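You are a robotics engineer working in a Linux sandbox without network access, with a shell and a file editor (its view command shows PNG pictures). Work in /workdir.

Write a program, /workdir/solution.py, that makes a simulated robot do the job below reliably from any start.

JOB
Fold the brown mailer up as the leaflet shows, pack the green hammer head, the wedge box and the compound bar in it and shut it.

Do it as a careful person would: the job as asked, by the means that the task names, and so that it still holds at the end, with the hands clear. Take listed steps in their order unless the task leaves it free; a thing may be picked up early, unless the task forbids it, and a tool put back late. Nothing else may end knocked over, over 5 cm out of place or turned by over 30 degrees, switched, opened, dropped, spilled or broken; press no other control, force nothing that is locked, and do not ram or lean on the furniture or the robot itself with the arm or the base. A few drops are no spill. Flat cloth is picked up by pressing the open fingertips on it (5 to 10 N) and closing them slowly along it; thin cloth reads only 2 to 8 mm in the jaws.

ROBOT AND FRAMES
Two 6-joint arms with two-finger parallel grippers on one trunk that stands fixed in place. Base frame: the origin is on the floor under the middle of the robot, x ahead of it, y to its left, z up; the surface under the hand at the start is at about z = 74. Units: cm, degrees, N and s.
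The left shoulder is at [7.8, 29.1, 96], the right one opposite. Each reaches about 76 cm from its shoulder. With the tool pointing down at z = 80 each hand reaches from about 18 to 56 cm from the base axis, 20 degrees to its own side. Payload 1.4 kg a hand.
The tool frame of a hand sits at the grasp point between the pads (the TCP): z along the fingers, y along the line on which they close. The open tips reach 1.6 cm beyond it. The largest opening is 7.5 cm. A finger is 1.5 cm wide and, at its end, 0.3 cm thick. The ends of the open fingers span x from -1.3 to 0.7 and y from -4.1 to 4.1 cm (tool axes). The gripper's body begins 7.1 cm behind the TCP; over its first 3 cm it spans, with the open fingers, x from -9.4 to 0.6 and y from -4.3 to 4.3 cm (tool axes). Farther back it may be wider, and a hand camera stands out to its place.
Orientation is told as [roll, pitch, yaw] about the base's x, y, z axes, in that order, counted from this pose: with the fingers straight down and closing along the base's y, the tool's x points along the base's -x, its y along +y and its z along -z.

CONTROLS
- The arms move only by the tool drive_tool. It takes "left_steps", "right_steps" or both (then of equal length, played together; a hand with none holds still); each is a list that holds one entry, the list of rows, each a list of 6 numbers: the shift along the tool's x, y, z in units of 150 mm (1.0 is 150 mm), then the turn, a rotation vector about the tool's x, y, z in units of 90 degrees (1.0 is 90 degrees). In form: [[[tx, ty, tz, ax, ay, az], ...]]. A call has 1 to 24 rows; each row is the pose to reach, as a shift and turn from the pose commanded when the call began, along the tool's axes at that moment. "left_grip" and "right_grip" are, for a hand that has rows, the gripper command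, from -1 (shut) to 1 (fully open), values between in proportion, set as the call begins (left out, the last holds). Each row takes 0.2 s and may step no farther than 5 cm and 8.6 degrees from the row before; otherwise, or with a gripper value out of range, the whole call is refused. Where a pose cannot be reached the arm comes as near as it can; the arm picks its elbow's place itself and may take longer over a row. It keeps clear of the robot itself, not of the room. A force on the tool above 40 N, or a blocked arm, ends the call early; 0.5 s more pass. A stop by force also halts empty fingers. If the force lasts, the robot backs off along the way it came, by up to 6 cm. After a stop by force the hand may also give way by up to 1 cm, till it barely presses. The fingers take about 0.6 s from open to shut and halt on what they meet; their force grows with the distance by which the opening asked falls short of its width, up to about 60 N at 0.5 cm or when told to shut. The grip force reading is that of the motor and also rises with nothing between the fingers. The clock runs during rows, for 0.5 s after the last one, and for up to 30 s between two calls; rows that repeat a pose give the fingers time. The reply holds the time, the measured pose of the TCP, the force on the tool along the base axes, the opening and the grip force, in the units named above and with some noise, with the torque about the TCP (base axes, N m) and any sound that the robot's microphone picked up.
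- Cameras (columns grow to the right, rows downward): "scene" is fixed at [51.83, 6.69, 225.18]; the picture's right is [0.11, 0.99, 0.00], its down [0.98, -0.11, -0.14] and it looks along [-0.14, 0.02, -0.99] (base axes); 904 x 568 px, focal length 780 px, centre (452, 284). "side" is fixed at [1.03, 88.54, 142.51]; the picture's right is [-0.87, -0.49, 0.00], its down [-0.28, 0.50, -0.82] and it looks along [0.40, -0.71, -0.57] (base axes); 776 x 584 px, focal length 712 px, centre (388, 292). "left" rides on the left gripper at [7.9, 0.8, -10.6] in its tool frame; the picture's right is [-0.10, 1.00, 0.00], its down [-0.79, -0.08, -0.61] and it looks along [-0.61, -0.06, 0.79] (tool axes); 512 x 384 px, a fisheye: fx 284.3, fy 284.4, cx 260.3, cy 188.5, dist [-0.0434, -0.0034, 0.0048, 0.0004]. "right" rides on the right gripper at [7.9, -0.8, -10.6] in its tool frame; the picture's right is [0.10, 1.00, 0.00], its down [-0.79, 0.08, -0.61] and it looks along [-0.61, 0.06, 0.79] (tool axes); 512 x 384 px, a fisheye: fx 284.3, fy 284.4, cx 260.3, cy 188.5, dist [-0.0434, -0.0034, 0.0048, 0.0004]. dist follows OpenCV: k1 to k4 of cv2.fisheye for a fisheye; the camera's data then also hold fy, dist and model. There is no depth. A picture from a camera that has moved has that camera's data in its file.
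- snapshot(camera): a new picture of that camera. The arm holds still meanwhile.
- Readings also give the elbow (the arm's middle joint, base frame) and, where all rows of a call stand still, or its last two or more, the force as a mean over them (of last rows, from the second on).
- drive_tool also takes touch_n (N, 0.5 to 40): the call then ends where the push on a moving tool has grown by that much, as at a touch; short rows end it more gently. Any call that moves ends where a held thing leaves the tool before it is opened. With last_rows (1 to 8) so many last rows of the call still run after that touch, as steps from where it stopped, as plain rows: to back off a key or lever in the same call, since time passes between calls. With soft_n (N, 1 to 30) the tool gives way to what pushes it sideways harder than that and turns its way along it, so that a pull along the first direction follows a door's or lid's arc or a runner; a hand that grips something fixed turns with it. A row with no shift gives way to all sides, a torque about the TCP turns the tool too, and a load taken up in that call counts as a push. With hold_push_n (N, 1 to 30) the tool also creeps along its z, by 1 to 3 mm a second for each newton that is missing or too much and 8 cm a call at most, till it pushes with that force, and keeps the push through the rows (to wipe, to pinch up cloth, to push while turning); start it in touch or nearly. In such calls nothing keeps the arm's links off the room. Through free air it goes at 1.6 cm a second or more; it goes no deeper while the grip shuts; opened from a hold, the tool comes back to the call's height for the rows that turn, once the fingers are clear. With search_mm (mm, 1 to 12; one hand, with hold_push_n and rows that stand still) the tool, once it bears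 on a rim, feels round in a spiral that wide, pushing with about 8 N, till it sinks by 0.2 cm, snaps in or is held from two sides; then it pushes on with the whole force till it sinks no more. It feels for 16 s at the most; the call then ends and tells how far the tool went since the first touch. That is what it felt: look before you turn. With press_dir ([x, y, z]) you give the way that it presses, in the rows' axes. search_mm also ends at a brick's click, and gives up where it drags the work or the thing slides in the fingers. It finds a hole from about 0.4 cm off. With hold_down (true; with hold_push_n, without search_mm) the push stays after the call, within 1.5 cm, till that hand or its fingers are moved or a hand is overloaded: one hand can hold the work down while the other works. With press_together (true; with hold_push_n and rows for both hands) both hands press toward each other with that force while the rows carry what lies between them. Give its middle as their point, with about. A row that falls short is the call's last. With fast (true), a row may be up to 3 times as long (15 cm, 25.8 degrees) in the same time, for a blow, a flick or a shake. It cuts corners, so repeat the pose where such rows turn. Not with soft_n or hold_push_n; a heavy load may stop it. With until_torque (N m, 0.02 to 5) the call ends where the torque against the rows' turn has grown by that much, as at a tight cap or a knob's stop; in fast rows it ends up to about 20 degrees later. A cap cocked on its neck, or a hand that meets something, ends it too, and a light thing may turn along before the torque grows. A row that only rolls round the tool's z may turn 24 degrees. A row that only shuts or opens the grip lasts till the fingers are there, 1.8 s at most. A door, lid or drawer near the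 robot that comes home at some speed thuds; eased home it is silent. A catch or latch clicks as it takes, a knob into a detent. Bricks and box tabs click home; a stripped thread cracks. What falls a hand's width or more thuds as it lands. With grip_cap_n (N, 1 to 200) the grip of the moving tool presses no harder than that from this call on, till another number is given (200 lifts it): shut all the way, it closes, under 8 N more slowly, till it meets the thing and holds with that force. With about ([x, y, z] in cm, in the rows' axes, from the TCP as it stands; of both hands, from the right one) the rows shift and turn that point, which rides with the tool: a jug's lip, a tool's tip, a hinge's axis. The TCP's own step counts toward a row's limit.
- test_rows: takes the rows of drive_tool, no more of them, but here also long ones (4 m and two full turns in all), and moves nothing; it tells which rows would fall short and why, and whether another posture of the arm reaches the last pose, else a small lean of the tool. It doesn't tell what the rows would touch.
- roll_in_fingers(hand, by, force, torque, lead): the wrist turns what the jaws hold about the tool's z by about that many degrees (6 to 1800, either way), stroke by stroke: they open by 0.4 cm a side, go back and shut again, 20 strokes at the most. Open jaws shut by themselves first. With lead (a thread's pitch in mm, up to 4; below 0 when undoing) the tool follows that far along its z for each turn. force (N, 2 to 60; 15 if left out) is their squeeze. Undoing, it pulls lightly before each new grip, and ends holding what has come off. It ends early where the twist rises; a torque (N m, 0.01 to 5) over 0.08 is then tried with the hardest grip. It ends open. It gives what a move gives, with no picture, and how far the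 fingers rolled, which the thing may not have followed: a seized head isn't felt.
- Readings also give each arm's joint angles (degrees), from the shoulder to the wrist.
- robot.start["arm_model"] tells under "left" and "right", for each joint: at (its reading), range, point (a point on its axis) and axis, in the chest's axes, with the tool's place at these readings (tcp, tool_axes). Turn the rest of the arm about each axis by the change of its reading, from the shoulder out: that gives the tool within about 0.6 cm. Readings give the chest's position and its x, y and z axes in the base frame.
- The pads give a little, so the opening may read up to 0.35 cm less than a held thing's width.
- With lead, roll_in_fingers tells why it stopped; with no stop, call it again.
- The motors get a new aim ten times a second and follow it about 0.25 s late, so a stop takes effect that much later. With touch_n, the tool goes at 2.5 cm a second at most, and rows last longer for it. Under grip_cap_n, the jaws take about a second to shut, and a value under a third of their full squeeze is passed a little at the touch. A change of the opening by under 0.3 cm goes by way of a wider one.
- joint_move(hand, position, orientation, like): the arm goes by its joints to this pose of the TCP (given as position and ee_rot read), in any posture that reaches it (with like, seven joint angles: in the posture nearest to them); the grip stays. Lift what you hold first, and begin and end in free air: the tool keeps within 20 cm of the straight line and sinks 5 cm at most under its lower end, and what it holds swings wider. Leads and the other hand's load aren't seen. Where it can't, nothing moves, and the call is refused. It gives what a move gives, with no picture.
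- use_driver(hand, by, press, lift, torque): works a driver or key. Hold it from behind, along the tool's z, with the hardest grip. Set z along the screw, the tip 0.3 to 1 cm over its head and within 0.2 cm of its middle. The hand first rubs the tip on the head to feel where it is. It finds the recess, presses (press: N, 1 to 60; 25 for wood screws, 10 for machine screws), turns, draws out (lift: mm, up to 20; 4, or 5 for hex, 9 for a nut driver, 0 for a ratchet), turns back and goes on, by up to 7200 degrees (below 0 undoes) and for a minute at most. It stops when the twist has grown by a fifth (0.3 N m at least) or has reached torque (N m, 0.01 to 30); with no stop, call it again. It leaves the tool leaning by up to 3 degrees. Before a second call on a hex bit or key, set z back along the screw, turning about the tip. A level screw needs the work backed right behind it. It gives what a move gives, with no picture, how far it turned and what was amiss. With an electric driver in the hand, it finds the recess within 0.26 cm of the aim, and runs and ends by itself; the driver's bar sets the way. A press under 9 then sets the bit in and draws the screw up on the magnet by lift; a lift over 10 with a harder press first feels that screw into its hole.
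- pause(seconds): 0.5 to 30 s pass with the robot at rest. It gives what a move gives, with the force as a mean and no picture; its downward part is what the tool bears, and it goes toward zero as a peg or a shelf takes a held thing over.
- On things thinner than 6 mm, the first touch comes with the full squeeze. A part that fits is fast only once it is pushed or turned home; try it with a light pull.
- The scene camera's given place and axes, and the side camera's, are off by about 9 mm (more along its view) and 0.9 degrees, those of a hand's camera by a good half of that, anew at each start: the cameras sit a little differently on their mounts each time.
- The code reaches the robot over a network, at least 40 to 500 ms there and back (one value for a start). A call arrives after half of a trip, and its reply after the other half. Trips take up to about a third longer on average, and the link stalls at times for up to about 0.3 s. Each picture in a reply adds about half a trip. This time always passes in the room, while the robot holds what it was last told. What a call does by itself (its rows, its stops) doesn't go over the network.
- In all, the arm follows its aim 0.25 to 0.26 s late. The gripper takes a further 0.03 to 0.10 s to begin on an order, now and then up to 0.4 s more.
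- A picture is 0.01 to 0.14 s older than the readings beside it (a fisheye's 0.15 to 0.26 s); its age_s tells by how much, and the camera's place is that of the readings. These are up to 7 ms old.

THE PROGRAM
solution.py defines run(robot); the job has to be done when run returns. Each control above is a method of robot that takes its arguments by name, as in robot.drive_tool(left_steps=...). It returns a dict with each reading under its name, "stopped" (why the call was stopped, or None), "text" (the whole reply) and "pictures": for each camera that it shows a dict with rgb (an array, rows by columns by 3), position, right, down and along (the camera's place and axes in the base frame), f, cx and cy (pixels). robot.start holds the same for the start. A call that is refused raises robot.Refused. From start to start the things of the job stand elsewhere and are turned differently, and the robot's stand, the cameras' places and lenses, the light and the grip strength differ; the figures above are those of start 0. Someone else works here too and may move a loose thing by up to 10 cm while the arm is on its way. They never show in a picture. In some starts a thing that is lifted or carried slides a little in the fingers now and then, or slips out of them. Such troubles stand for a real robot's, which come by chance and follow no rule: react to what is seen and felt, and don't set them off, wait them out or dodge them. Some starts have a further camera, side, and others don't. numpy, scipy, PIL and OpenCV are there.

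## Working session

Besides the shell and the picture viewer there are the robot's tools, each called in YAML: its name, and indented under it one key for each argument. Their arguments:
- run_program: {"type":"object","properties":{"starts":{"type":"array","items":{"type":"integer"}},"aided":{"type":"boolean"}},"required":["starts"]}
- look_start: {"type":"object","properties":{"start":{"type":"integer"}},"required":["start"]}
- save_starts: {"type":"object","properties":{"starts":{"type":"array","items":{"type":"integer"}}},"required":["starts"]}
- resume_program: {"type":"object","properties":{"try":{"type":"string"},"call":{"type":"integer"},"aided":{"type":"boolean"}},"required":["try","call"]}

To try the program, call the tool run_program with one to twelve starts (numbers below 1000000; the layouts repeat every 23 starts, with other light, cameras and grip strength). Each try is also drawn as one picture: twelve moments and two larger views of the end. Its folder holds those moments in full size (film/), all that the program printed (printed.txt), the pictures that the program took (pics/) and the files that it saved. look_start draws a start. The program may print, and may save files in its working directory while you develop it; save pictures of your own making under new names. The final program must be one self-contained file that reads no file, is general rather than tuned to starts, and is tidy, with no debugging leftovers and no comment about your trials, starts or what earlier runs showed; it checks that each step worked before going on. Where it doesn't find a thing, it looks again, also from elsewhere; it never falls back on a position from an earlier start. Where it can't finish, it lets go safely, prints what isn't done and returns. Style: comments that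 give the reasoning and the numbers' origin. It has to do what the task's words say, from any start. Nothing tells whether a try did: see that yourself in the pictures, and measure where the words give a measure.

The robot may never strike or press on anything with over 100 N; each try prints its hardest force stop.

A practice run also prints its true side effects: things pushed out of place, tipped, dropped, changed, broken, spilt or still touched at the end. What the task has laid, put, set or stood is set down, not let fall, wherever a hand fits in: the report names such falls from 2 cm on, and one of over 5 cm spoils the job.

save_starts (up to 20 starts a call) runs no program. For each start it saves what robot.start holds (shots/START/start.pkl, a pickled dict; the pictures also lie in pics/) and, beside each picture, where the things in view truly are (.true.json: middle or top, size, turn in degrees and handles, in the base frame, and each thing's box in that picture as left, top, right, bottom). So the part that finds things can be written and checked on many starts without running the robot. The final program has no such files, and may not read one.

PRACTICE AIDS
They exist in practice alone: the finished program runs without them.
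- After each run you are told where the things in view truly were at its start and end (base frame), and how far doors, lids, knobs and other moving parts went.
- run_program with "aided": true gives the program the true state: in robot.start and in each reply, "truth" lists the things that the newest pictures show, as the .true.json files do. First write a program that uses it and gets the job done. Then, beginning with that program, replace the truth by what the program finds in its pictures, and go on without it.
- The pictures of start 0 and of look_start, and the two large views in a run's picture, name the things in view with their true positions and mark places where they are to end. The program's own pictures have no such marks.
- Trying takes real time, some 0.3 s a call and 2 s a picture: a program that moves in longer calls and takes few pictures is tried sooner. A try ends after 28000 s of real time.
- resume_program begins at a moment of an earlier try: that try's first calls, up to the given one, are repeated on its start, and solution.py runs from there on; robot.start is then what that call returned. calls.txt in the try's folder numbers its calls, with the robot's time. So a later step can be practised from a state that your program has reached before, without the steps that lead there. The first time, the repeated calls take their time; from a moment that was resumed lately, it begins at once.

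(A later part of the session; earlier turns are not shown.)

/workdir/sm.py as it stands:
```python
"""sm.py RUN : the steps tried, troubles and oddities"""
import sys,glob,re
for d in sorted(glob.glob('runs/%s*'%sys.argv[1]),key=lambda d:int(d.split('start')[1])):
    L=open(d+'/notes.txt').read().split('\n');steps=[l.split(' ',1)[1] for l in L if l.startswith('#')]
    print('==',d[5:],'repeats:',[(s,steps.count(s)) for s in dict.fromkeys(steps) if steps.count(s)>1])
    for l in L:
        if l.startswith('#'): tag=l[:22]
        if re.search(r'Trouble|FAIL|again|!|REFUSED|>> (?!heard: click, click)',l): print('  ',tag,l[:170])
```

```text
truly, parts that move: brown mailer left front ear turns from 90 (shut) to 0 (open) degrees: -0 at the start, -4 to 152.6 on the way, 89.5 at the end; brown mailer right front ear turns from 90 (shut) to 0 (open) degrees: -0 at the start, -4 to 150 on the way, 89.5 at the end; brown mailer right wall top turns from 90 (shut) to 0 (open) degrees: 0 at the start, -0.1 to 99.9 on the way, 82.5 at the end; brown mailer front wall turns from 90 (shut) to 0 (open) degrees: 0 at the start, 0 to 139.5 on the way, 86.7 at the end; brown mailer right inner wall turns from 90 (shut) to 0 (open) degrees: 0 at the start, 0 to 106.3 on the way, 96.8 at the end; brown mailer right outer wall turns from 90 (shut) to 0 (open) degrees: 0 at the start, -0.1 to 90.4 on the way, 89.6 at the end; brown mailer left outer wall turns from 90 (shut) to 0 (open) degrees: 0 at the start, -0.1 to 90.4 on the way, 89.6 at the end; brown mailer left wall top turns from 90 (shut) to 0 (open) degrees: 0 at the start, -0.1 to 97.8 on the way, 82 at the end
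  SEE 79 0.91 | t746 38.1 0.3 -90 li=91 fl=88

start 14: the program ran to its end; ended at 728 s after 683 calls; force stops 0; side effects: none; picture: runs/071_start14/film.png
truly, at the start (base frame, cm): brown mailer middle [32.9, 4.4, 74.1], turned -115.0 degrees; green hammer head middle [46.6, 39.5, 75.1], turned 157.0 degrees; brown mailer inside top [33.2, 4.2, 74.3], turned -115.0 degrees; wedge box middle [31.4, -31.2, 74.9], turned -168.0 degrees; compound bar middle [42.0, -30.1, 74.9], turned 36.0 degrees; brown mailer left outer wall middle [38.7, 16.8, 74.1], turned to 0.0 degrees (shut 90.0, open 0.0); brown mailer left wall top middle [40.2, 20.2, 74.1], turned to 0.0 degrees (shut 90.0, open 0.0); brown mailer left front ear middle [29.8, 19.9, 74.1], turned to -0.0 degrees (shut 90.0, open 0.0); brown mailer left inner wall middle [41.7, 23.5, 74.1], turned to 0.0 degrees (shut 90.0, open 0.0); brown mailer left back ear middle [46.7, 12.0, 74.1], turned to 0.0 degrees (shut 90.0, open 0.0); brown mailer right wall top middle [25.5, -11.4, 74.1], turned to 0.0 degrees (shut 90.0, open 0.0); brown mailer right back ear middle [36.0, -11.1, 74.1], turned to 0.0 degrees (shut 90.0, open 0.0); brown mailer front wall middle [24.3, 8.4, 74.1], turned to 0.0 degrees (shut 90.0, open 0.0); brown mailer right outer wall middle [27.1, -8.0, 74.1], turned to 0.0 degrees (shut 90.0, open 0.0); brown mailer right inner wall middle [24.0, -14.6, 74.1], turned to 0.0 degrees (shut 90.0, open 0.0); brown mailer back wall middle [41.5, 0.4, 74.1], turned to -0.0 degrees (shut 90.0, open 0.0)
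truly, at the end (base frame, cm): brown mailer middle [35.6, -5.1, 74.1], turned -96.0 degrees; brown mailer right wall top middle [34.6, -15.0, 80.9], turned to 79.5 degrees (shut 90.0, open 0.0); brown mailer right outer wall middle [34.5, -15.4, 77.5], turned to 89.7 degrees (shut 90.0, open 0.0); brown mailer right lid wing middle [34.7, -14.2, 78.2], turned to 91.6 degrees (shut 90.0, open 0.0); brown mailer right inner wall middle [34.6, -14.7, 77.7], turned to 99.7 degrees (shut 90.0, open 0.0); brown mailer right front ear middle [31.0, -14.7, 77.5], turned to 89.5 degrees (shut 90.0, open 0.0); brown mailer lid middle [35.7, -5.1, 80.7], turned to 90.5 degrees (shut 90.0, open 0.0); brown mailer left wall top middle [36.7, 4.9, 80.9], turned to 81.9 degrees (shut 90.0, open 0.0); brown mailer left front ear middle [33.1, 5.3, 77.5], turned to 89.5 degrees (shut 90.0, open 0.0); brown mailer left outer wall middle [36.8, 5.2, 77.5], turned to 89.6 degrees (shut 90.0, open 0.0); brown mailer back wall middle [41.7, -5.7, 77.5], turned to 90.7 degrees (shut 90.0, open 0.0); brown mailer left inner wall middle [36.7, 4.5, 77.6], turned to 97.4 degrees (shut 90.0, open 0.0); brown mailer left lid wing middle [36.7, 4.1, 78.2], turned to 90.0 degrees (shut 90.0, open 0.0); brown mailer tuck flap middle [29.8, -4.5, 77.6], turned to 88.9 degrees (shut 90.0, open 0.0); brown mailer front wall middle [29.3, -4.4, 77.5], turned to 86.3 degrees (shut 90.0, open 0.0); leaflet middle [73.4, 39.6, 87.3], turned -81.0 degrees
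truly, parts that move: brown mailer left outer wall turns from 90 (shut) to 0 (open) degrees: 0 at the start, -0.1 to 90.4 on the way, 89.6 at the end; brown mailer left wall top turns from 90 (shut) to 0 (open) degrees: 0 at the start, -0.1 to 92 on the way, 81.9 at the end; brown mailer left front ear turns from 90 (shut) to 0 (open) degrees: -0 at the start, -3.7 to 149.9 on the way, 89.5 at the end; brown mailer left inner wall turns from 90 (shut) to 0 (open) degrees: 0 at the start, 0 to 108.4 on the way, 97.4 at the end; brown mailer left back ear turns from 90 (shut) to 0 (open) degrees: 0 at the start, -10.6 to 142.2 on the way, 89.6 at the end; brown mailer right wall top turns from 90 (shut) to 0 (open) degrees: 0 at the start, -0.1 to 90.8 on the way, 79.5 at the end; brown mailer right back ear turns from 90 (shut) to 0 (open) degrees: 0 at the start, -10.6 to 143.6 on the way, 89.5 at the end; brown mailer front wall turns from 90 (shut) to 0 (open) degrees: 0 at the start, 0 to 139.2 on the way, 86.3 at the end
  SEE 84 0.96 | t728 35.6 -5.1 -96 ba=91 li=90 fl=89

start 15: the program ran to its end; ended at 932 s after 717 calls; force stops 0; side effects: none; picture: runs/071_start15/film.png
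truly, at the start (base frame, cm): brown mailer middle [30.0, 9.9, 74.1], turned -63.0 degrees; green hammer head middle [22.6, 37.2, 75.1], turned 107.0 degrees; brown mailer inside top [30.4, 10.1, 74.3], turned -63.0 degrees; wedge box middle [47.5, -20.8, 74.9], turned 154.0 degrees; compound bar middle [34.4, -19.1, 74.9], turned -40.0 degrees; brown mailer back wall middle [38.5, 14.2, 74.1], turned to -0.0 degrees (shut 90.0, open 0.0); brown mailer left back ear middle [32.6, 25.5, 74.1], turned to 0.0 degrees (shut 90.0, open 0.0); brown mailer lid middle [46.8, 18.4, 74.1], turned to -0.0 degrees (shut 90.0, open 0.0); brown mailer left outer wall middle [23.8, 22.1, 74.1], turned to 0.0 degrees (shut 90.0, open 0.0); brown mailer left lid wing middle [41.6, 28.9, 74.1], turned to 0.0 degrees (shut 90.0, open 0.0); brown mailer right front ear middle [27.4, -5.7, 74.1], turned to -0.0 degrees (shut 90.0, open 0.0); brown mailer right back ear middle [44.1, 2.7, 74.1], turned to 0.0 degrees (shut 90.0, open 0.0); brown mailer left wall top middle [22.2, 25.4, 74.1], turned to 0.0 degrees (shut 90.0, open 0.0); brown mailer front wall middle [21.6, 5.6, 74.1], turned to 0.0 degrees (shut 90.0, open 0.0); brown mailer right lid wing middle [52.2, 8.0, 74.1], turned to 0.0 degrees (shut 90.0, open 0.0); brown mailer right outer wall middle [36.2, -2.3, 74.1], turned to 0.0 degrees (shut 90.0, open 0.0)
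truly, at the end (base frame, cm): brown mailer left wall top middle [38.4, 9.8, 80.9], turned to 82.4 degrees (shut 90.0, open 0.0); brown mailer right wall top middle [38.3, -10.2, 80.9], turned to 82.0 degrees (shut 90.0, open 0.0); brown mailer left front ear middle [34.8, 9.8, 77.5], turned to 89.5 degrees (shut 90.0, open 0.0); brown mailer right front ear middle [34.7, -10.2, 77.5], turned to 89.5 degrees (shut 90.0, open 0.0); brown mailer right outer wall middle [38.2, -10.5, 77.5], turned to 89.6 degrees (shut 90.0, open 0.0); brown mailer left outer wall middle [38.4, 10.2, 77.5], turned to 89.6 degrees (shut 90.0, open 0.0); brown mailer right inner wall middle [38.3, -9.8, 77.6], turned to 97.3 degrees (shut 90.0, open 0.0); brown mailer left inner wall middle [38.4, 9.4, 77.6], turned to 97.0 degrees (shut 90.0, open 0.0); brown mailer left lid wing middle [38.4, 9.0, 78.1], turned to 90.5 degrees (shut 90.0, open 0.0); brown mailer lid middle [38.3, -0.2, 80.6], turned to 91.1 degrees (shut 90.0, open 0.0); brown mailer front wall middle [32.0, -0.2, 77.5], turned to 86.4 degrees (shut 90.0, open 0.0); brown mailer tuck flap middle [32.4, -0.2, 77.4], turned to 88.5 degrees (shut 90.0, open 0.0); brown mailer back wall middle [44.4, -0.2, 77.5], turned to 91.1 degrees (shut 90.0, open 0.0); leaflet middle [68.3, 48.4, 87.3], turned -88.0 degrees
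truly, parts that move: brown mailer back wall turns from 90 (shut) to 0 (open) degrees: -0 at the start, -0.1 to 142.9 on the way, 91.1 at the end; brown mailer left back ear turns from 90 (shut) to 0 (open) degrees: 0 at the start, -12.8 to 143.5 on the way, 89.6 at the end; brown mailer lid turns from 90 (shut) to 0 (open) degrees: -0 at the start, -2.2 to 91.1 on the way, 91.1 at the end; brown mailer left outer wall turns from 90 (shut) to 0 (open) degrees: 0 at the start, -0.1 to 90.4 on the way, 89.6 at the end; brown mailer left lid wing turns from 90 (shut) to 0 (open) degrees: 0 at the start, 0 to 172 on the way, 90.5 at the end; brown mailer right front ear turns from 90 (shut) to 0 (open) degrees: -0 at the start, -3.9 to 150.3 on the way, 89.5 at the end; brown mailer right back ear turns from 90 (shut) to 0 (open) degrees: 0 at the start, -12.8 to 143.4 on the way, 89.6 at the end; brown mailer left wall top turns from 90 (shut) to 0 (open) degrees: 0 at the start, -0.1 to 98.3 on the way, 82.4 at the end
  SEE 89 0.96 | t930 38.3 -0.2 -90 ba=91 li=91 fl=88

start 16: the program ran to its end; ended at 787 s after 640 calls; force stops 0; side effects: none; picture: runs/071_start16/film.png
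truly, at the start (base frame, cm): brown mailer middle [36.6, -7.8, 74.1], turned -101.0 degrees; green hammer head middle [31.5, 29.5, 75.1], turned 26.0 degrees; brown mailer inside top [37.0, -7.9, 74.3], turned -101.0 degrees; wedge box middle [47.1, -33.7, 74.9], turned 126.0 degrees; compound bar middle [34.7, -41.2, 74.9], turned -51.0 degrees; brown mailer left front ear middle [29.8, 6.5, 74.1], turned to -0.0 degrees (shut 90.0, open 0.0); brown mailer right inner wall middle [32.7, -28.5, 74.1], turned to 0.0 degrees (shut 90.0, open 0.0); brown mailer right wall top middle [33.4, -24.9, 74.1], turned to 0.0 degrees (shut 90.0, open 0.0); brown mailer right outer wall middle [34.0, -21.3, 74.1], turned to 0.0 degrees (shut 90.0, open 0.0); brown mailer front wall middle [27.3, -6.0, 74.1], turned to 0.0 degrees (shut 90.0, open 0.0); brown mailer left outer wall middle [39.2, 5.6, 74.1], turned to 0.0 degrees (shut 90.0, open 0.0); brown mailer right front ear middle [25.0, -18.6, 74.1], turned to -0.0 degrees (shut 90.0, open 0.0); brown mailer left wall top middle [39.9, 9.2, 74.1], turned to 0.0 degrees (shut 90.0, open 0.0); brown mailer right back ear middle [43.4, -22.1, 74.1], turned to 0.0 degrees (shut 90.0, open 0.0); brown mailer left inner wall middle [40.6, 12.8, 74.1], turned to 0.0 degrees (shut 90.0, open 0.0); brown mailer left back ear middle [48.2, 2.9, 74.1], turned to 0.0 degrees (shut 90.0, open 0.0)
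truly, at the end (base frame, cm): brown mailer right wall top middle [38.4, -10.1, 80.9], turned to 81.6 degrees (shut 90.0, open 0.0); brown mailer left wall top middle [39.2, 10.0, 80.9], turned to 81.4 degrees (shut 90.0, open 0.0); brown mailer left front ear middle [35.6, 10.1, 77.5], turned to 89.5 degrees (shut 90.0, open 0.0); brown mailer right outer wall middle [38.4, -10.4, 77.5], turned to 89.6 degrees (shut 90.0, open 0.0); brown mailer right front ear middle [34.8, -9.9, 77.5], turned to 89.5 degrees (shut 90.0, open 0.0); brown mailer left outer wall middle [39.2, 10.3, 77.5], turned to 89.6 degrees (shut 90.0, open 0.0); brown mailer right inner wall middle [38.4, -9.7, 77.7], turned to 97.7 degrees (shut 90.0, open 0.0); brown mailer right lid wing middle [38.5, -9.2, 78.1], turned to 90.2 degrees (shut 90.0, open 0.0); brown mailer left inner wall middle [39.2, 9.6, 77.7], turned to 97.9 degrees (shut 90.0, open 0.0); brown mailer lid middle [38.8, -0.1, 80.6], turned to 91.1 degrees (shut 90.0, open 0.0); brown mailer front wall middle [32.5, 0.2, 77.5], turned to 86.2 degrees (shut 90.0, open 0.0); brown mailer tuck flap middle [32.9, 0.2, 77.4], turned to 88.5 degrees (shut 90.0, open 0.0); brown mailer back wall middle [44.9, -0.3, 77.5], turned to 91.1 degrees (shut 90.0, open 0.0); leaflet middle [69.7, 32.8, 87.3], turned -104.0 degrees
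truly, parts that move: brown mailer left front ear turns from 90 (shut) to 0 (open) degrees: -0 at the start, -3.8 to 149.2 on the way, 89.5 at the end; brown mailer right inner wall turns from 90 (shut) to 0 (open) degrees: 0 at the start, 0 to 107.8 on the way, 97.7 at the end; brown mailer right wall top turns from 90 (shut) to 0 (open) degrees: 0 at the start, -0.2 to 99.4 on the way, 81.6 at the end; brown mailer right outer wall turns from 90 (shut) to 0 (open) degrees: 0 at the start, 0 to 90.4 on the way, 89.6 at the end; brown mailer front wall turns from 90 (shut) to 0 (open) degrees: 0 at the start, 0 to 139.7 on the way, 86.2 at the end; brown mailer left outer wall turns from 90 (shut) to 0 (open) degrees: 0 at the start, -0.1 to 90.4 on the way, 89.6 at the end; brown mailer right front ear turns from 90 (shut) to 0 (open) degrees: -0 at the start, -3.8 to 149.9 on the way, 89.5 at the end; brown mailer left wall top turns from 90 (shut) to 0 (open) degrees: 0 at the start, -0.1 to 93.1 on the way, 81.4 at the end
  SEE 80 0.94 | t785 38.8 0 -92 ba=91 li=91 fl=88

start 17: the program ran to its end; ended at 872 s after 658 calls; force stops 0; side effects: none; picture: runs/071_start17/film.png
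truly, at the start (base frame, cm): brown mailer middle [34.5, -1.3, 74.1], turned -21.0 degrees; green hammer head middle [47.1, 42.5, 75.1], turned 180.0 degrees; brown mailer inside top [34.7, -0.9, 74.3], turned -21.0 degrees; wedge box middle [35.2, -25.3, 74.9], turned 129.0 degrees; compound bar middle [26.0, -23.5, 74.9], turned 5.0 degrees; brown mailer back wall middle [37.9, 7.6, 74.1], turned to -0.0 degrees (shut 90.0, open 0.0); brown mailer left back ear middle [25.9, 12.0, 74.1], turned to 0.0 degrees (shut 90.0, open 0.0); brown mailer left lid wing middle [30.3, 20.5, 74.1], turned to 0.0 degrees (shut 90.0, open 0.0); brown mailer front wall middle [31.1, -10.2, 74.1], turned to 0.0 degrees (shut 90.0, open 0.0); brown mailer lid middle [41.2, 16.3, 74.1], turned to -0.0 degrees (shut 90.0, open 0.0); brown mailer left outer wall middle [21.7, 3.6, 74.1], turned to -0.0 degrees (shut 90.0, open 0.0); brown mailer left wall top middle [18.3, 4.9, 74.1], turned to -0.0 degrees (shut 90.0, open 0.0); brown mailer right front ear middle [43.1, -14.6, 74.1], turned to -0.0 degrees (shut 90.0, open 0.0); brown mailer left front ear middle [19.3, -5.5, 74.1], turned to -0.0 degrees (shut 90.0, open 0.0); brown mailer left inner wall middle [14.9, 6.2, 74.1], turned to -0.0 degrees (shut 90.0, open 0.0); brown mailer right back ear middle [49.8, 2.9, 74.1], turned to 0.0 degrees (shut 90.0, open 0.0)
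truly, at the end (base frame, cm): brown mailer right wall top middle [38.3, -10.5, 80.9], turned to 82.1 degrees (shut 90.0, open 0.0); brown mailer left wall top middle [39.0, 9.6, 80.9], turned to 81.6 degrees (shut 90.0, open 0.0); brown mailer right front ear middle [34.8, -10.4, 77.5], turned to 89.5 degrees (shut 90.0, open 0.0); brown mailer right outer wall middle [38.3, -10.8, 77.5], turned to 89.6 degrees (shut 90.0, open 0.0); brown mailer left front ear middle [35.4, 9.7, 77.5], turned to 89.5 degrees (shut 90.0, open 0.0); brown mailer left outer wall middle [39.0, 9.9, 77.5], turned to 89.6 degrees (shut 90.0, open 0.0); brown mailer right inner wall middle [38.4, -10.1, 77.6], turned to 97.2 degrees (shut 90.0, open 0.0); brown mailer right lid wing middle [38.4, -9.6, 78.1], turned to 91.0 degrees (shut 90.0, open 0.0); brown mailer left inner wall middle [39.0, 9.2, 77.6], turned to 97.7 degrees (shut 90.0, open 0.0); brown mailer lid middle [38.7, -0.5, 80.6], turned to 91.1 degrees (shut 90.0, open 0.0); brown mailer front wall middle [32.3, -0.3, 77.5], turned to 86.7 degrees (shut 90.0, open 0.0); brown mailer tuck flap middle [32.8, -0.3, 77.4], turned to 88.5 degrees (shut 90.0, open 0.0); brown mailer back wall middle [44.7, -0.7, 77.5], turned to 91.1 degrees (shut 90.0, open 0.0); leaflet middle [69.0, 41.1, 87.3], turned -74.0 degrees
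truly, parts that move: brown mailer back wall turns from 90 (shut) to 0 (open) degrees: -0 at the start, -0.1 to 142.8 on the way, 91.1 at the end; brown mailer left back ear turns from 90 (shut) to 0 (open) degrees: 0 at the start, -12.4 to 141.9 on the way, 89.6 at the end; brown mailer left lid wing turns from 90 (shut) to 0 (open) degrees: 0 at the start, 0 to 172 on the way, 94.1 at the end; brown mailer front wall turns from 90 (shut) to 0 (open) degrees: 0 at the start, 0 to 139.2 on the way, 86.7 at the end; brown mailer lid turns from 90 (shut) to 0 (open) degrees: -0 at the start, -3 to 91.1 on the way, 91.1 at the end; brown mailer left outer wall turns from 90 (shut) to 0 (open) degrees: -0 at the start, -0.1 to 90.4 on the way, 89.6 at the end; brown mailer left wall top turns from 90 (shut) to 0 (open) degrees: -0 at the start, -0.1 to 97.7 on the way, 81.6 at the end; brown mailer right front ear turns from 90 (shut) to 0 (open) degrees: -0 at the start, -3.6 to 151.7 on the way, 89.5 at the end
  SEE 83 0.96 | t870 38.7 -0.5 -92 li=91 fl=88

start 18: the program ran to its end; ended at 877 s after 662 calls; force stops 0; side effects: none; picture: runs/071_start18/film.png
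truly, at the start (base frame, cm): brown mailer middle [37.3, -3.6, 74.1], turned -98.0 degrees; green hammer head middle [37.7, 41.1, 75.1], turned 177.0 degrees; brown mailer inside top [37.7, -3.7, 74.3], turned -98.0 degrees; wedge box middle [49.4, -35.2, 74.9], turned -61.0 degrees; compound bar middle [31.2, -35.1, 74.9], turned -4.0 degrees; brown mailer left front ear middle [29.7, 10.3, 74.1], turned to -0.0 degrees (shut 90.0, open 0.0); brown mailer left outer wall middle [39.1, 10.0, 74.1], turned to 0.0 degrees (shut 90.0, open 0.0); brown mailer left wall top middle [39.6, 13.6, 74.1], turned to 0.0 degrees (shut 90.0, open 0.0); brown mailer front wall middle [27.9, -2.3, 74.1], turned to 0.0 degrees (shut 90.0, open 0.0); brown mailer left inner wall middle [40.1, 17.2, 74.1], turned to 0.0 degrees (shut 90.0, open 0.0); brown mailer left back ear middle [48.3, 7.8, 74.1], turned to 0.0 degrees (shut 90.0, open 0.0); brown mailer back wall middle [46.7, -4.9, 74.1], turned to -0.0 degrees (shut 90.0, open 0.0); brown mailer right front ear middle [26.3, -15.0, 74.1], turned to -0.0 degrees (shut 90.0, open 0.0); brown mailer right outer wall middle [35.4, -17.2, 74.1], turned to 0.0 degrees (shut 90.0, open 0.0); brown mailer left lid wing middle [57.6, 5.4, 74.1], turned to 0.0 degrees (shut 90.0, open 0.0); brown mailer lid middle [56.0, -6.2, 74.1], turned to -0.0 degrees (shut 90.0, open 0.0)
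truly, at the end (base frame, cm): brown mailer right wall top middle [40.0, -10.8, 80.9], turned to 82.2 degrees (shut 90.0, open 0.0); brown mailer left wall top middle [39.0, 9.2, 80.9], turned to 81.8 degrees (shut 90.0, open 0.0); brown mailer right front ear middle [36.4, -11.0, 77.5], turned to 89.5 degrees (shut 90.0, open 0.0); brown mailer right outer wall middle [40.0, -11.2, 77.5], turned to 89.6 degrees (shut 90.0, open 0.0); brown mailer left front ear middle [35.4, 9.0, 77.5], turned to 89.5 degrees (shut 90.0, open 0.0); brown mailer right inner wall middle [39.9, -10.5, 77.6], turned to 97.1 degrees (shut 90.0, open 0.0); brown mailer left outer wall middle [39.0, 9.5, 77.5], turned to 89.6 degrees (shut 90.0, open 0.0); brown mailer right lid wing middle [40.0, -10.0, 78.1], turned to 91.2 degrees (shut 90.0, open 0.0); brown mailer left inner wall middle [39.0, 8.8, 77.6], turned to 97.5 degrees (shut 90.0, open 0.0); brown mailer lid middle [39.5, -0.8, 80.6], turned to 91.1 degrees (shut 90.0, open 0.0); brown mailer front wall middle [33.1, -1.1, 77.5], turned to 86.4 degrees (shut 90.0, open 0.0); brown mailer tuck flap middle [33.6, -1.1, 77.4], turned to 88.5 degrees (shut 90.0, open 0.0); brown mailer back wall middle [45.6, -0.5, 77.5], turned to 91.1 degrees (shut 90.0, open 0.0); leaflet middle [75.9, 28.4, 87.3], turned -78.0 degrees
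truly, parts that move: brown mailer left front ear turns from 90 (shut) to 0 (open) degrees: -0 at the start, -3.7 to 151.5 on the way, 89.5 at the end; brown mailer left outer wall turns from 90 (shut) to 0 (open) degrees: 0 at the start, -0.1 to 90.4 on the way, 89.6 at the end; brown mailer left wall top turns from 90 (shut) to 0 (open) degrees: 0 at the start, -0.1 to 98.3 on the way, 81.8 at the end; brown mailer front wall turns from 90 (shut) to 0 (open) degrees: 0 at the start, 0 to 139.3 on the way, 86.4 at the end; brown mailer left inner wall turns from 90 (shut) to 0 (open) degrees: 0 at the start, 0 to 110 on the way, 97.5 at the end; brown mailer left back ear turns from 90 (shut) to 0 (open) degrees: 0 at the start, -11.7 to 144.6 on the way, 89.6 at the end; brown mailer back wall turns from 90 (shut) to 0 (open) degrees: -0 at the start, -0.1 to 142.4 on the way, 91.1 at the end; brown mailer right front ear turns from 90 (shut) to 0 (open) degrees: -0 at the start, -3.7 to 148.5 on the way, 89.5 at the end
  SEE 87 0.98 | t875 39.5 -0.8 -87 ba=91 li=91 fl=88

start 20: the program ran to its end; ended at 721 s after 670 calls; force stops 0; side effects: none; picture: runs/071_start20/film.png
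truly, at the start (base frame, cm): brown mailer middle [45.3, 4.7, 74.1], turned -4.0 degrees; green hammer head middle [29.6, 45.5, 75.1], turned -117.0 degrees; brown mailer inside top [45.4, 5.1, 74.3], turned -4.0 degrees; wedge box middle [39.9, -21.1, 74.9], turned 35.0 degrees; compound bar middle [45.9, -30.2, 74.9], turned 70.0 degrees; brown mailer left back ear middle [33.2, 14.8, 74.1], turned to 0.0 degrees (shut 90.0, open 0.0); brown mailer left front ear middle [32.0, -3.9, 74.1], turned to -0.0 degrees (shut 90.0, open 0.0); brown mailer left lid wing middle [34.9, 24.3, 74.1], turned to 0.0 degrees (shut 90.0, open 0.0); brown mailer back wall middle [46.0, 14.2, 74.1], turned to -0.0 degrees (shut 90.0, open 0.0); brown mailer lid middle [46.6, 23.5, 74.1], turned to -0.0 degrees (shut 90.0, open 0.0); brown mailer left outer wall middle [31.7, 5.5, 74.1], turned to 0.0 degrees (shut 90.0, open 0.0); brown mailer front wall middle [44.7, -4.8, 74.1], turned to 0.0 degrees (shut 90.0, open 0.0); brown mailer left wall top middle [28.0, 5.8, 74.1], turned to 0.0 degrees (shut 90.0, open 0.0); brown mailer left inner wall middle [24.4, 6.0, 74.1], turned to 0.0 degrees (shut 90.0, open 0.0); brown mailer tuck flap middle [47.1, 32.4, 74.1], turned to -0.0 degrees (shut 90.0, open 0.0); brown mailer right lid wing middle [58.2, 22.8, 74.1], turned to 0.0 degrees (shut 90.0, open 0.0)
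truly, at the end (base frame, cm): brown mailer middle [39.1, 0.1, 74.1], turned -92.0 degrees; brown mailer left wall top middle [39.5, 10.1, 80.9], turned to 79.7 degrees (shut 90.0, open 0.0); brown mailer right wall top middle [38.8, -9.9, 80.9], turned to 81.2 degrees (shut 90.0, open 0.0); brown mailer left front ear middle [35.9, 10.3, 77.5], turned to 89.5 degrees (shut 90.0, open 0.0); brown mailer left outer wall middle [39.5, 10.5, 77.5], turned to 89.7 degrees (shut 90.0, open 0.0); brown mailer right front ear middle [35.2, -9.8, 77.5], turned to 89.5 degrees (shut 90.0, open 0.0); brown mailer right outer wall middle [38.8, -10.2, 77.5], turned to 89.7 degrees (shut 90.0, open 0.0); brown mailer left inner wall middle [39.5, 9.8, 77.7], turned to 99.6 degrees (shut 90.0, open 0.0); brown mailer right inner wall middle [38.8, -9.5, 77.7], turned to 98.1 degrees (shut 90.0, open 0.0); brown mailer lid middle [39.2, 0.1, 80.6], turned to 91.1 degrees (shut 90.0, open 0.0); brown mailer front wall middle [32.8, 0.3, 77.5], turned to 86.8 degrees (shut 90.0, open 0.0); brown mailer tuck flap middle [33.3, 0.3, 77.4], turned to 88.5 degrees (shut 90.0, open 0.0); brown mailer back wall middle [45.2, -0.1, 77.5], turned to 91.1 degrees (shut 90.0, open 0.0)
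truly, parts that move: brown mailer left back ear turns from 90 (shut) to 0 (open) degrees: 0 at the start, -8.4 to 142 on the way, 89.6 at the end; brown mailer left front ear turns from 90 (shut) to 0 (open) degrees: -0 at the start, -4.6 to 148.5 on the way, 89.5 at the end; brown mailer left lid wing turns from 90 (shut) to 0 (open) degrees: 0 at the start, 0 to 172 on the way, 95.1 at the end; brown mailer back wall turns from 90 (shut) to 0 (open) degrees: -0 at the start, -0.1 to 140.7 on the way, 91.1 at the end; brown mailer lid turns from 90 (shut) to 0 (open) degrees: -0 at the start, -2.2 to 91.1 on the way, 91.1 at the end; brown mailer left outer wall turns from 90 (shut) to 0 (open) degrees: 0 at the start, -0.1 to 90.4 on the way, 89.7 at the end; brown mailer front wall turns from 90 (shut) to 0 (open) degrees: 0 at the start, 0 to 140.1 on the way, 86.8 at the end; brown mailer left wall top turns from 90 (shut) to 0 (open) degrees: 0 at the start, -0.2 to 91.9 on the way, 79.7 at the end
  SEE 85 0.95 | t721 39.1 0.1 -92 ba=91 li=91 fl=88

start 21: the program ran to its end; ended at 854 s after 678 calls; force stops 0; side effects: none; picture: runs/071_start21/film.png
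truly, at the start (base frame, cm): brown mailer middle [47.2, -12.1, 74.1], turned 21.0 degrees; green hammer head middle [53.4, 37.0, 75.1], turned -87.0 degrees; brown mailer inside top [47.0, -11.7, 74.3], turned 21.0 degrees; wedge box middle [38.0, -47.9, 74.9], turned 176.0 degrees; compound bar middle [46.5, -30.5, 74.9], turned 64.0 degrees; brown mailer left lid wing middle [29.5, 1.4, 74.1], turned to 0.0 degrees (shut 90.0, open 0.0); brown mailer left back ear middle [31.9, -7.9, 74.1], turned to 0.0 degrees (shut 90.0, open 0.0); brown mailer left wall top middle [30.9, -18.3, 74.1], turned to 0.0 degrees (shut 90.0, open 0.0); brown mailer left outer wall middle [34.4, -17.0, 74.1], turned to 0.0 degrees (shut 90.0, open 0.0); brown mailer lid middle [40.4, 5.5, 74.1], turned to -0.0 degrees (shut 90.0, open 0.0); brown mailer left inner wall middle [27.6, -19.6, 74.1], turned to 0.0 degrees (shut 90.0, open 0.0); brown mailer left front ear middle [38.6, -25.4, 74.1], turned to -0.0 degrees (shut 90.0, open 0.0); brown mailer tuck flap middle [37.2, 13.9, 74.1], turned to -0.0 degrees (shut 90.0, open 0.0); brown mailer back wall middle [43.8, -3.2, 74.1], turned to -0.0 degrees (shut 90.0, open 0.0); brown mailer front wall middle [50.6, -20.9, 74.1], turned to 0.0 degrees (shut 90.0, open 0.0); brown mailer right lid wing middle [51.3, 9.8, 74.1], turned to 0.0 degrees (shut 90.0, open 0.0)
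truly, at the end (base frame, cm): brown mailer middle [38.5, -0.4, 74.1], turned -92.0 degrees; brown mailer right wall top middle [38.2, -10.4, 80.9], turned to 81.8 degrees (shut 90.0, open 0.0); brown mailer left wall top middle [38.8, 9.6, 80.9], turned to 81.8 degrees (shut 90.0, open 0.0); brown mailer right front ear middle [34.6, -10.3, 77.5], turned to 89.5 degrees (shut 90.0, open 0.0); brown mailer right outer wall middle [38.2, -10.8, 77.5], turned to 89.6 degrees (shut 90.0, open 0.0); brown mailer left front ear middle [35.1, 9.7, 77.5], turned to 89.5 degrees (shut 90.0, open 0.0); brown mailer left outer wall middle [38.8, 9.9, 77.5], turned to 89.6 degrees (shut 90.0, open 0.0); brown mailer right inner wall middle [38.2, -10.1, 77.6], turned to 97.5 degrees (shut 90.0, open 0.0); brown mailer left inner wall middle [38.7, 9.2, 77.6], turned to 97.6 degrees (shut 90.0, open 0.0); brown mailer lid middle [38.5, -0.4, 80.6], turned to 91.1 degrees (shut 90.0, open 0.0); brown mailer front wall middle [32.1, -0.2, 77.5], turned to 86.2 degrees (shut 90.0, open 0.0); brown mailer tuck flap middle [32.6, -0.3, 77.4], turned to 88.5 degrees (shut 90.0, open 0.0); brown mailer back wall middle [44.5, -0.6, 77.5], turned to 91.1 degrees (shut 90.0, open 0.0); leaflet middle [74.8, 34.8, 87.3], turned -75.0 degrees
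truly, parts that move: brown mailer left lid wing turns from 90 (shut) to 0 (open) degrees: 0 at the start, -0.5 to 172 on the way, 95.1 at the end; brown mailer left back ear turns from 90 (shut) to 0 (open) degrees: 0 at the start, -11.9 to 143 on the way, 89.6 at the end; brown mailer left wall top turns from 90 (shut) to 0 (open) degrees: 0 at the start, -0.2 to 98.7 on the way, 81.8 at the end; brown mailer left outer wall turns from 90 (shut) to 0 (open) degrees: 0 at the start, -0.1 to 90.4 on the way, 89.6 at the end; brown mailer lid turns from 90 (shut) to 0 (open) degrees: -0 at the start, -2.7 to 91.1 on the way, 91.1 at the end; brown mailer left inner wall turns from 90 (shut) to 0 (open) degrees: 0 at the start, 0 to 108.4 on the way, 97.6 at the end; brown mailer left front ear turns from 90 (shut) to 0 (open) degrees: -0 at the start, -3.8 to 151.8 on the way, 89.5 at the end; brown mailer tuck flap turns from 90 (shut) to 0 (open) degrees: -0 at the start, -0 to 117.1 on the way, 88.5 at the end
  SEE 84 0.94 | t852 38.5 -0.4 -92 li=91 fl=88

start 22: the program ran to its end; ended at 643 s after 556 calls; force stops 0; side effects: post box front is still touched; picture: runs/071_start22/film.png
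truly, at the start (base frame, cm): brown mailer middle [32.6, 18.2, 74.1], turned -125.0 degrees; green hammer head middle [46.8, 49.6, 75.1], turned -29.0 degrees; brown mailer inside top [32.9, 18.0, 74.3], turned -125.0 degrees; wedge box middle [27.3, -20.2, 74.9], turned -135.0 degrees; compound bar middle [56.7, -9.2, 74.9], turned -151.0 degrees; brown mailer left front ear middle [32.1, 34.0, 74.1], turned to -0.0 degrees (shut 90.0, open 0.0); brown mailer left wall top middle [42.5, 32.5, 74.1], turned to 0.0 degrees (shut 90.0, open 0.0); brown mailer left outer wall middle [40.4, 29.5, 74.1], turned to 0.0 degrees (shut 90.0, open 0.0); brown mailer right inner wall middle [20.6, 0.9, 74.1], turned to 0.0 degrees (shut 90.0, open 0.0); brown mailer right back ear middle [33.0, 2.4, 74.1], turned to 0.0 degrees (shut 90.0, open 0.0); brown mailer right wall top middle [22.7, 3.9, 74.1], turned to 0.0 degrees (shut 90.0, open 0.0); brown mailer left inner wall middle [44.5, 35.5, 74.1], turned to 0.0 degrees (shut 90.0, open 0.0); brown mailer right outer wall middle [24.8, 6.9, 74.1], turned to 0.0 degrees (shut 90.0, open 0.0); brown mailer right lid wing middle [41.5, -2.2, 74.1], turned to 0.0 degrees (shut 90.0, open 0.0); brown mailer front wall middle [24.8, 23.6, 74.1], turned to 0.0 degrees (shut 90.0, open 0.0); brown mailer left back ear middle [47.5, 23.4, 74.1], turned to 0.0 degrees (shut 90.0, open 0.0)
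truly, at the end (base frame, cm): brown mailer middle [39.7, 3.0, 74.1], turned -85.0 degrees; green hammer head middle [46.8, 49.6, 75.1], turned -29.0 degrees; brown mailer inside top [40.1, 3.0, 74.3], turned -85.0 degrees; wedge box middle [40.2, -39.8, 74.9], turned 163.0 degrees; compound bar middle [52.2, -39.7, 74.9], turned 168.0 degrees; brown mailer left front ear middle [35.2, 13.2, 77.4], turned to 78.2 degrees (shut 90.0, open 0.0); brown mailer front wall middle [33.5, 2.4, 77.5], turned to 88.5 degrees (shut 90.0, open 0.0); brown mailer left outer wall middle [38.4, 16.6, 74.2], turned to 0.0 degrees (shut 90.0, open 0.0); brown mailer left back ear middle [43.0, 14.1, 77.9], turned to 74.9 degrees (shut 90.0, open 0.0); brown mailer left wall top middle [38.1, 20.3, 74.2], turned to 0.4 degrees (shut 90.0, open 0.0); brown mailer back wall middle [46.6, 3.6, 77.4], turned to 76.4 degrees (shut 90.0, open 0.0); brown mailer right front ear middle [37.2, -7.5, 77.4], turned to 85.8 degrees (shut 90.0, open 0.0); brown mailer left inner wall middle [37.7, 23.9, 74.2], turned to 0.2 degrees (shut 90.0, open 0.0); brown mailer left lid wing middle [47.6, 15.5, 86.6], turned to 1.4 degrees (shut 90.0, open 0.0); brown mailer lid middle [48.8, 3.8, 86.5], turned to 0.5 degrees (shut 90.0, open 0.0); brown mailer right outer wall middle [40.9, -9.4, 76.8], turned to 51.5 degrees (shut 90.0, open 0.0)
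truly, parts that move: brown mailer left front ear turns from 90 (shut) to 0 (open) degrees: -0 at the start, -3.6 to 149.1 on the way, 78.2 at the end; brown mailer left wall top turns from 90 (shut) to 0 (open) degrees: 0 at the start, -0.1 to 0.8 on the way, 0.4 at the end; brown mailer left outer wall turns from 90 (shut) to 0 (open) degrees: 0 at the start, -0.1 to 3.3 on the way, 0 at the end; brown mailer right inner wall turns from 90 (shut) to 0 (open) degrees: 0 at the start, 0 to 121 on the way, 69.2 at the end; brown mailer right back ear turns from 90 (shut) to 0 (open) degrees: 0 at the start, -8 to 143.9 on the way, 76.7 at the end; brown mailer right wall top turns from 90 (shut) to 0 (open) degrees: 0 at the start, -0.1 to 66.6 on the way, 20.6 at the end; brown mailer left inner wall turns from 90 (shut) to 0 (open) degrees: 0 at the start, 0 to 0.4 on the way, 0.2 at the end; brown mailer right outer wall turns from 90 (shut) to 0 (open) degrees: 0 at the start, 0 to 91.4 on the way, 51.5 at the end
FAIL lock the right side Trouble('five tries did not do it') [('job', 1646), ('fold', 1657), ('achieve', 1634), ('require', 215)]
```

```bash
cd /workdir; python3 sm.py 071 | cut -c1-170 | awk '/^== /{p=($2!~/start(12|22)$/)} p'; for s in 12 22; do echo == $s; grep -A36 -m1 'lock_side right' runs/071_start$s/notes.txt | cut -c1-140; done
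```

```text
== 071_start3 repeats: []
   #382 lock_side right   SEE 62 0.82 !Rr 119.9 | t538 40.4 -0.7 -89 fr=81 ba=87 Rfe=90 Rbe=90 Rw=90 Rr=43 Rl=10
   #382 lock_side right   SEE 63 0.89 !Rfe 83.9 !Rw 143.6 !Rr 85.9 !Rl 30.3 | t564 39.7 -0.7 -86 fr=86 Rr=99
== 071_start13 repeats: []
   #345 lock_side right   SEE 54 0.81 !Rfe 83.2 !Rw 96.9 !Rr 59.9 !Rl 67.4 | t414 39.2 0.1 -87 fr=81 ba=90 Rfe=90 Rbe=90 Rw=90 Rr=39 Rl=10
   #345 lock_side right   SEE 55 0.92 !Rw 111.4 !Rr 84.9 !Rl 29.9 | t439 38.8 0.1 -85 fr=89 Rr=99
   #509 fold_wing left    >> stopped in row 4 (left hand): the held thing left the tool; the commanded pose is now the measured one
   #509 fold_wing left    >> stopped in row 1 (left hand): the held thing left the tool; the commanded pose is now the measured one
   #608 shut    >> stopped in row 3 (right hand): the held thing left the tool; the commanded pose is now the measured one
== 071_start14 repeats: [('close', 2), ('shut', 2)]
   #204 raise_back   SEE 48 0.94 !ba 7.3 | t215 37.6 -3 -109 ba=2
   #364 lock_side right   SEE 58 0.9 !Rr 115.6 !Lfe 72.2 | t398 40.2 -0.5 -91 fr=81 ba=84 Rfe=90 Rbe=90 Rw=90 Rr=43 Rl=10
   #364 lock_side right   SEE 59 0.92 !Rw 109.4 !Rr 84.4 !Rl 31.0 !Lfe 70.3 | t421 39.9 -0.7 -90 fr=83 Rr=73 Rl=40
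   #364 lock_side right   SEE 60 0.93 !Lfe 70.4 | t443 40.2 -0.8 -90 fr=88 Rl=100
   #423 lock_side left   SEE 61 0.94 !Lfe 72.5 | t448 40.2 -0.8 -90 Rr=80
   #423 lock_side left   SEE 62 0.93 !Lfe 72.6 | t455 40.3 -0.8 -90
   #622 shut    >> stopped in row 3 (right hand): the held thing left the tool; the commanded pose is now the measured one
== 071_start15 repeats: []
   #430 lock_side right   SEE 64 0.85 !Rw 103.8 !Rr 76.0 !Rl 17.6 | t576 39.4 -0.5 -88 fr=81 ba=86 Rfe=90 Rbe=90 Rw=90 Rr=45 Rl=10
   #430 lock_side right   SEE 65 0.87 !Rw 148.4 !Rr 83.6 !Rl 30.2 | t602 39.1 -0.5 -86 fr=86 ba=91 Rr=99
   #430 lock_side right   SEE 66 0.91 !Lbe 70.5 | t627 39.2 -0.5 -87 fr=88 ba=88 Rl=99
   #630 fold_wing right   SEE 84 0.92 !fr 101.6 | t836 38.3 -0.2 -91
   #630 fold_wing right   SEE 85 0.93 !fr 101.5 | t852 38.3 -0.2 -91
   #630 fold_wing right   SEE 86 0.94 !fr 101.4 | t867 38.3 -0.2 -91
   #669 bend_flap right   SEE 87 0.93 !fr 101.4 | t870 38.3 -0.2 -91
   #687 shut    >> stopped in row 3 (right hand): the held thing left the tool; the commanded pose is now the measured one
== 071_start16 repeats: []
   #348 lock_side right   SEE 55 0.81 !Rw 103.4 !Rr 79.7 | t437 39.6 -0.7 -89 fr=81 ba=86 Rfe=91 Rbe=90 Rw=90 Rr=42 Rl=9
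   #348 lock_side right   SEE 56 0.85 !Rw 143.1 !Rr 87.1 !Rl 29.1 | t463 39.2 -0.6 -87 fr=85 Rr=96 Rl=15
   #512 fold_wing left    >> stopped in row 4 (left hand): the held thing left the tool; the commanded pose is now the measured one
   #610 shut    >> stopped in row 1 (right hand): the held thing left the tool; the commanded pose is now the measured one
== 071_start17 repeats: []
   #372 lock_side right   SEE 58 0.85 !Rr 106.4 | t510 39.7 -0.7 -89 fr=81 ba=86 Rfe=90 Rbe=90 Rw=90 Rr=44 Rl=10
   #372 lock_side right   SEE 59 0.96 !Rbe 81.7 !Rw 115.5 !Rr 84.5 !Rl 30.9 | t537 39.4 -0.8 -88 fr=86 ba=91 Rr=99
   #430 lock_side left   SEE 63 0.89 !fr 77.4 | t613 39.6 -1.2 -88 Lfe=90 Lr=80 Ll=99
   #628 shut    >> stopped in row 3 (right hand): the held thing left the tool; the commanded pose is now the measured one
== 071_start18 repeats: [('pack green hammer head', 2), ('pack compound bar', 2)]
   #342 lock_side right   SEE 56 0.9 !Rbe 78.0 !Rw 113.5 !Rr 61.6 | t472 39.6 -0.4 -89 fr=81 ba=87 Rfe=90 Rbe=90 Rw=90 Rr=41 Rl=10
   #342 lock_side right   SEE 57 0.92 !Rw 142.5 !Rr 85.2 !Rl 30.1 | t499 39.2 -0.4 -87 fr=86 ba=91 Rr=98
   #448 pack green hammer Trouble with the step 'pack the green hammer head': the fingers closed to 0.0 cm on the green hammer head.
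   #503 pack compound bar    >> stopped in row 9 (right hand): the held thing left the tool; the commanded pose is now the measured one
   #503 pack compound bar Trouble with the step 'pack the compound bar': stopped in row 9 (right hand): the held thing left the tool; the commanded pose is now the measur
   #632 shut    >> stopped in row 3 (right hand): the held thing left the tool; the commanded pose is now the measured one
== 071_start20 repeats: []
   #330 fold_ears right   SEE 57 0.94 !Lbe 68.8 | t355 40.8 -0.6 -90
   #330 fold_ears right   SEE 58 0.91 !Lbe 68.9 | t388 40.9 -0.5 -90 Rfe=80 Rbe=74
   #378 lock_side right   SEE 59 0.91 !Lbe 69.1 | t389 40.9 -0.5 -90 fr=86
   #378 lock_side right   SEE 60 0.78 !Rw 113.6 !Rr 61.7 | t417 40.5 -0.1 -89 fr=81 ba=85 Rfe=90 Rbe=90 Rw=90 Rr=41 Rl=10
   #378 lock_side right   SEE 61 0.86 !Rw 140.9 !Rr 87.6 !Rl 32.4 | t440 40.1 0 -87 fr=85 Rr=94 Rl=12
   #542 fold_wing left    >> stopped in row 4 (left hand): the held thing left the tool; the commanded pose is now the measured one
   #640 shut    >> stopped in row 3 (right hand): the held thing left the tool; the commanded pose is now the measured one
== 071_start21 repeats: [('fold_wing left', 2)]
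   #208 raise_back   SEE 46 0.67 !fr 112.1 | t253 36.6 -3.2 -110 fr=84
   #368 lock_side right   SEE 57 0.91 !Rr 57.7 | t476 39.5 -0.7 -91 fr=81 ba=86 Rfe=90 Rbe=90 Rw=90 Rr=43 Rl=10
   #368 lock_side right   SEE 58 0.9 !Rw 111.5 !Rr 85.6 !Rl 31.6 | t501 39.3 -0.7 -90 fr=86 ba=91 Rr=98
   #426 lock_side left   SEE 62 0.89 !fr 76.7 | t574 39 -1.1 -91 ba=86 Lfe=90 Lw=90 Lr=80 Ll=99
   #648 shut    >> stopped in row 3 (right hand): the held thing left the tool; the commanded pose is now the measured one
== 12
#405 lock_side right
  SEE 60 0.87 | t447 40.5 -0.5 -91
  under [-0.1  0.1  0.3] 0.01 | t453 
  up [0.4 0.1 0. ] 6.81 | t459 
  half [-0.1  0.3  0.2] 6.84 | t463 
  free [-0.1  0.3  0.3] 6.84 | t466 
Trouble with the step 'lock the right side': the left hand does not reach [52.3 19.7 84.7].
  SEE 61 0.92 | t476 41.7 6.9 -101 fr=71 Rw=50 Rr=20
#432 lock_side right
  SEE 62 0.85 !Rfe 88.5 | t489 40.4 1 -89 fr=86 Rfe=83 Rw=48
  up [0.  0.2 0.1] 7.5 | t495 
  caught [ 0.2 -0.4 -0.4] 4.79 | t499 
  free [ 0.6  0.  -0.4] 4.8 | t502 
  propped [-0.1  0.3  0.3] 0.0 | t508 
  unpropped [ 0.6  0.1 -0.4] 4.8 | t511 
  SEE 63 0.94 !Rfe 91.3 !Rbe 89.3 !Rr 40.8 !Rl -24.1 | t512 43.8 5.3 -111 fr=71 ba=67 Rfe=80 Rw=55 Rr=13
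  retaken [ 0.6  0.3 -0.3] 4.8 | t522 
  128 [-5.  -0.4  1.8] 4.88 | t525 
  down [-5.2 -0.3  1.4] 4.08 | t526 
  shut [-6.  -0.4  0.7] 0.23 | t528 
  pressed 8 [-6.1 -0.3  0.8] 0.27 | t530 
  pressed 14 [-6.1 -0.2  1. ] 0.27 | t530 
  SEE 64 0.91 !Rfe 90.8 | t535 43.4 6.3 -111 fr=90 Rfe=83
#476 lock_side right
  SEE 65 0.88 !Rfe 91.1 | t541 40.8 0.7 -90 fr=84 Rfe=80
  up [-1.  -0.2  0.3] 7.51 | t549 
  caught [ 0.1 -0.4 -0.5] 4.78 | t552 
  free [ 0.2 -0.  -0.4] 4.74 | t555 
  propped [0.  0.3 0.3] 0.01 | t560 
  unpropped [ 0.3  0.1 -0.3] 4.74 | t564 
  SEE 66 0.95 !Rfe 89.6 !Rr 44.4 !Rl -16.6 | t565 44.5 5.5 -112 fr=71 Rw=46 Rr=22
  retaken [ 0.3  0.2 -0.3] 4.74 | t575 
  128 [-5.  -0.2  1.9] 4.83 | t578 
  down [-5.2  0.1  1.5] 4.21 | t580 
  shut [-5.8  0.   0.8] 0.23 | t582 
  pressed 8 [-5.9  0.1  0.8] 0.28 | t583 
  pressed 14 [-6.   0.2  0.9] 0.28 | t584 
== 22
#353 lock_side right
  SEE 56 0.96 !fr 92.1 | t383 40.7 0.3 -89
  under [-0.1  0.1  0.2] 0.02 | t389 
  up [ 0.4  0.2 -0.2] 6.77 | t396 
  half [-0.2  0.3  0.3] 6.81 | t399 
  free [-0.3  0.4  0.4] 6.81 | t402 
  propped [-0.2  0.1  0.3] 0.0 | t408 
  unpropped [-0.3  0.4  0.5] 6.81 | t411 
  SEE 57 0.84 !Rw 110.5 !Rr 57.6 !Rl 15.3 | t412 40.6 0.7 -87 fr=81 ba=84 Rfe=90 Rbe=90 Rw=90 Rr=44 Rl=10
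  retaken [-0.4  0.4  0.5] 6.81 | t421 
  level [-0.3  0.9  0.9] 6.82 | t423 
  free [-0.3  0.9  0.9] 6.81 | t426 
  propped [-0.2  0.2  0.2] 0.02 | t431 
  unpropped [-0.4  1.2  1.1] 6.81 | t435 
  SEE 58 0.91 !Rw 131.1 !Rr 98.0 !Rl 31.6 | t436 40.3 0.7 -85 ba=80 Rw=87 Rr=66 Rl=50
  retaken [-0.4  1.2  1.1] 6.81 | t445 
  128 [-0.2  1.   0.6] 4.79 | t447 
  down [-0.3  1.   0.8] 4.01 | t449 
  shut [-0.4  0.7 -0.2] 0.82 | t451 
  pressed 8 [-0.3  0.9 -0.2] 0.88 | t452 
  pressed 14 [-0.3  1.   0.2] 0.91 | t453 
  SEE 59 0.93 !Rl 24.5 | t458 40.6 0.6 -85 fr=88 ba=76 Rfe=86 Rl=69
#412 lock_side right
  SEE 60 0.91 !Rfe 90.5 !Rl 24.5 | t462 40.1 0.5 -89 fr=86 ba=74 Rfe=84
  up [-0.   0.2  0.1] 7.5 | t469 
  caught [ 0.1  0.1 -0.3] 4.79 | t472 
  free [ 0.3  0.1 -0.4] 4.81 | t476 
  propped [-0.1  0.2  0.3] 0.0 | t481 
  unpropped [ 0.4  0.1 -0.4] 4.79 | t485 
  SEE 61 0.86 !Rbe 76.7 !Rw 115.9 !Rr 84.1 | t486 39.5 2.6 -85 fr=71 ba=77 Rbe=85 Rw=75 Rr=37
  retaken [ 0.7  0.1 -0.5] 4.81 | t495 
  128 [ 0.9  0.1 -1.4] 4.82 | t497 
  down [ 1.   0.2 -2.6] 4.4 | t500 
  shut [ 2.  -0.2 -4.1] 4.19 | t501 
  SEE 62 0.91 !fr 97.7 | t505 39.6 2.9 -84 fr=89 Rfe=86 Rw=52
#448 lock_side right
  SEE 63 0.9 !fr 97.6 !Rfe 90.0 | t509 40.1 1.7 -89 fr=86 ba=74 Rfe=84
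```

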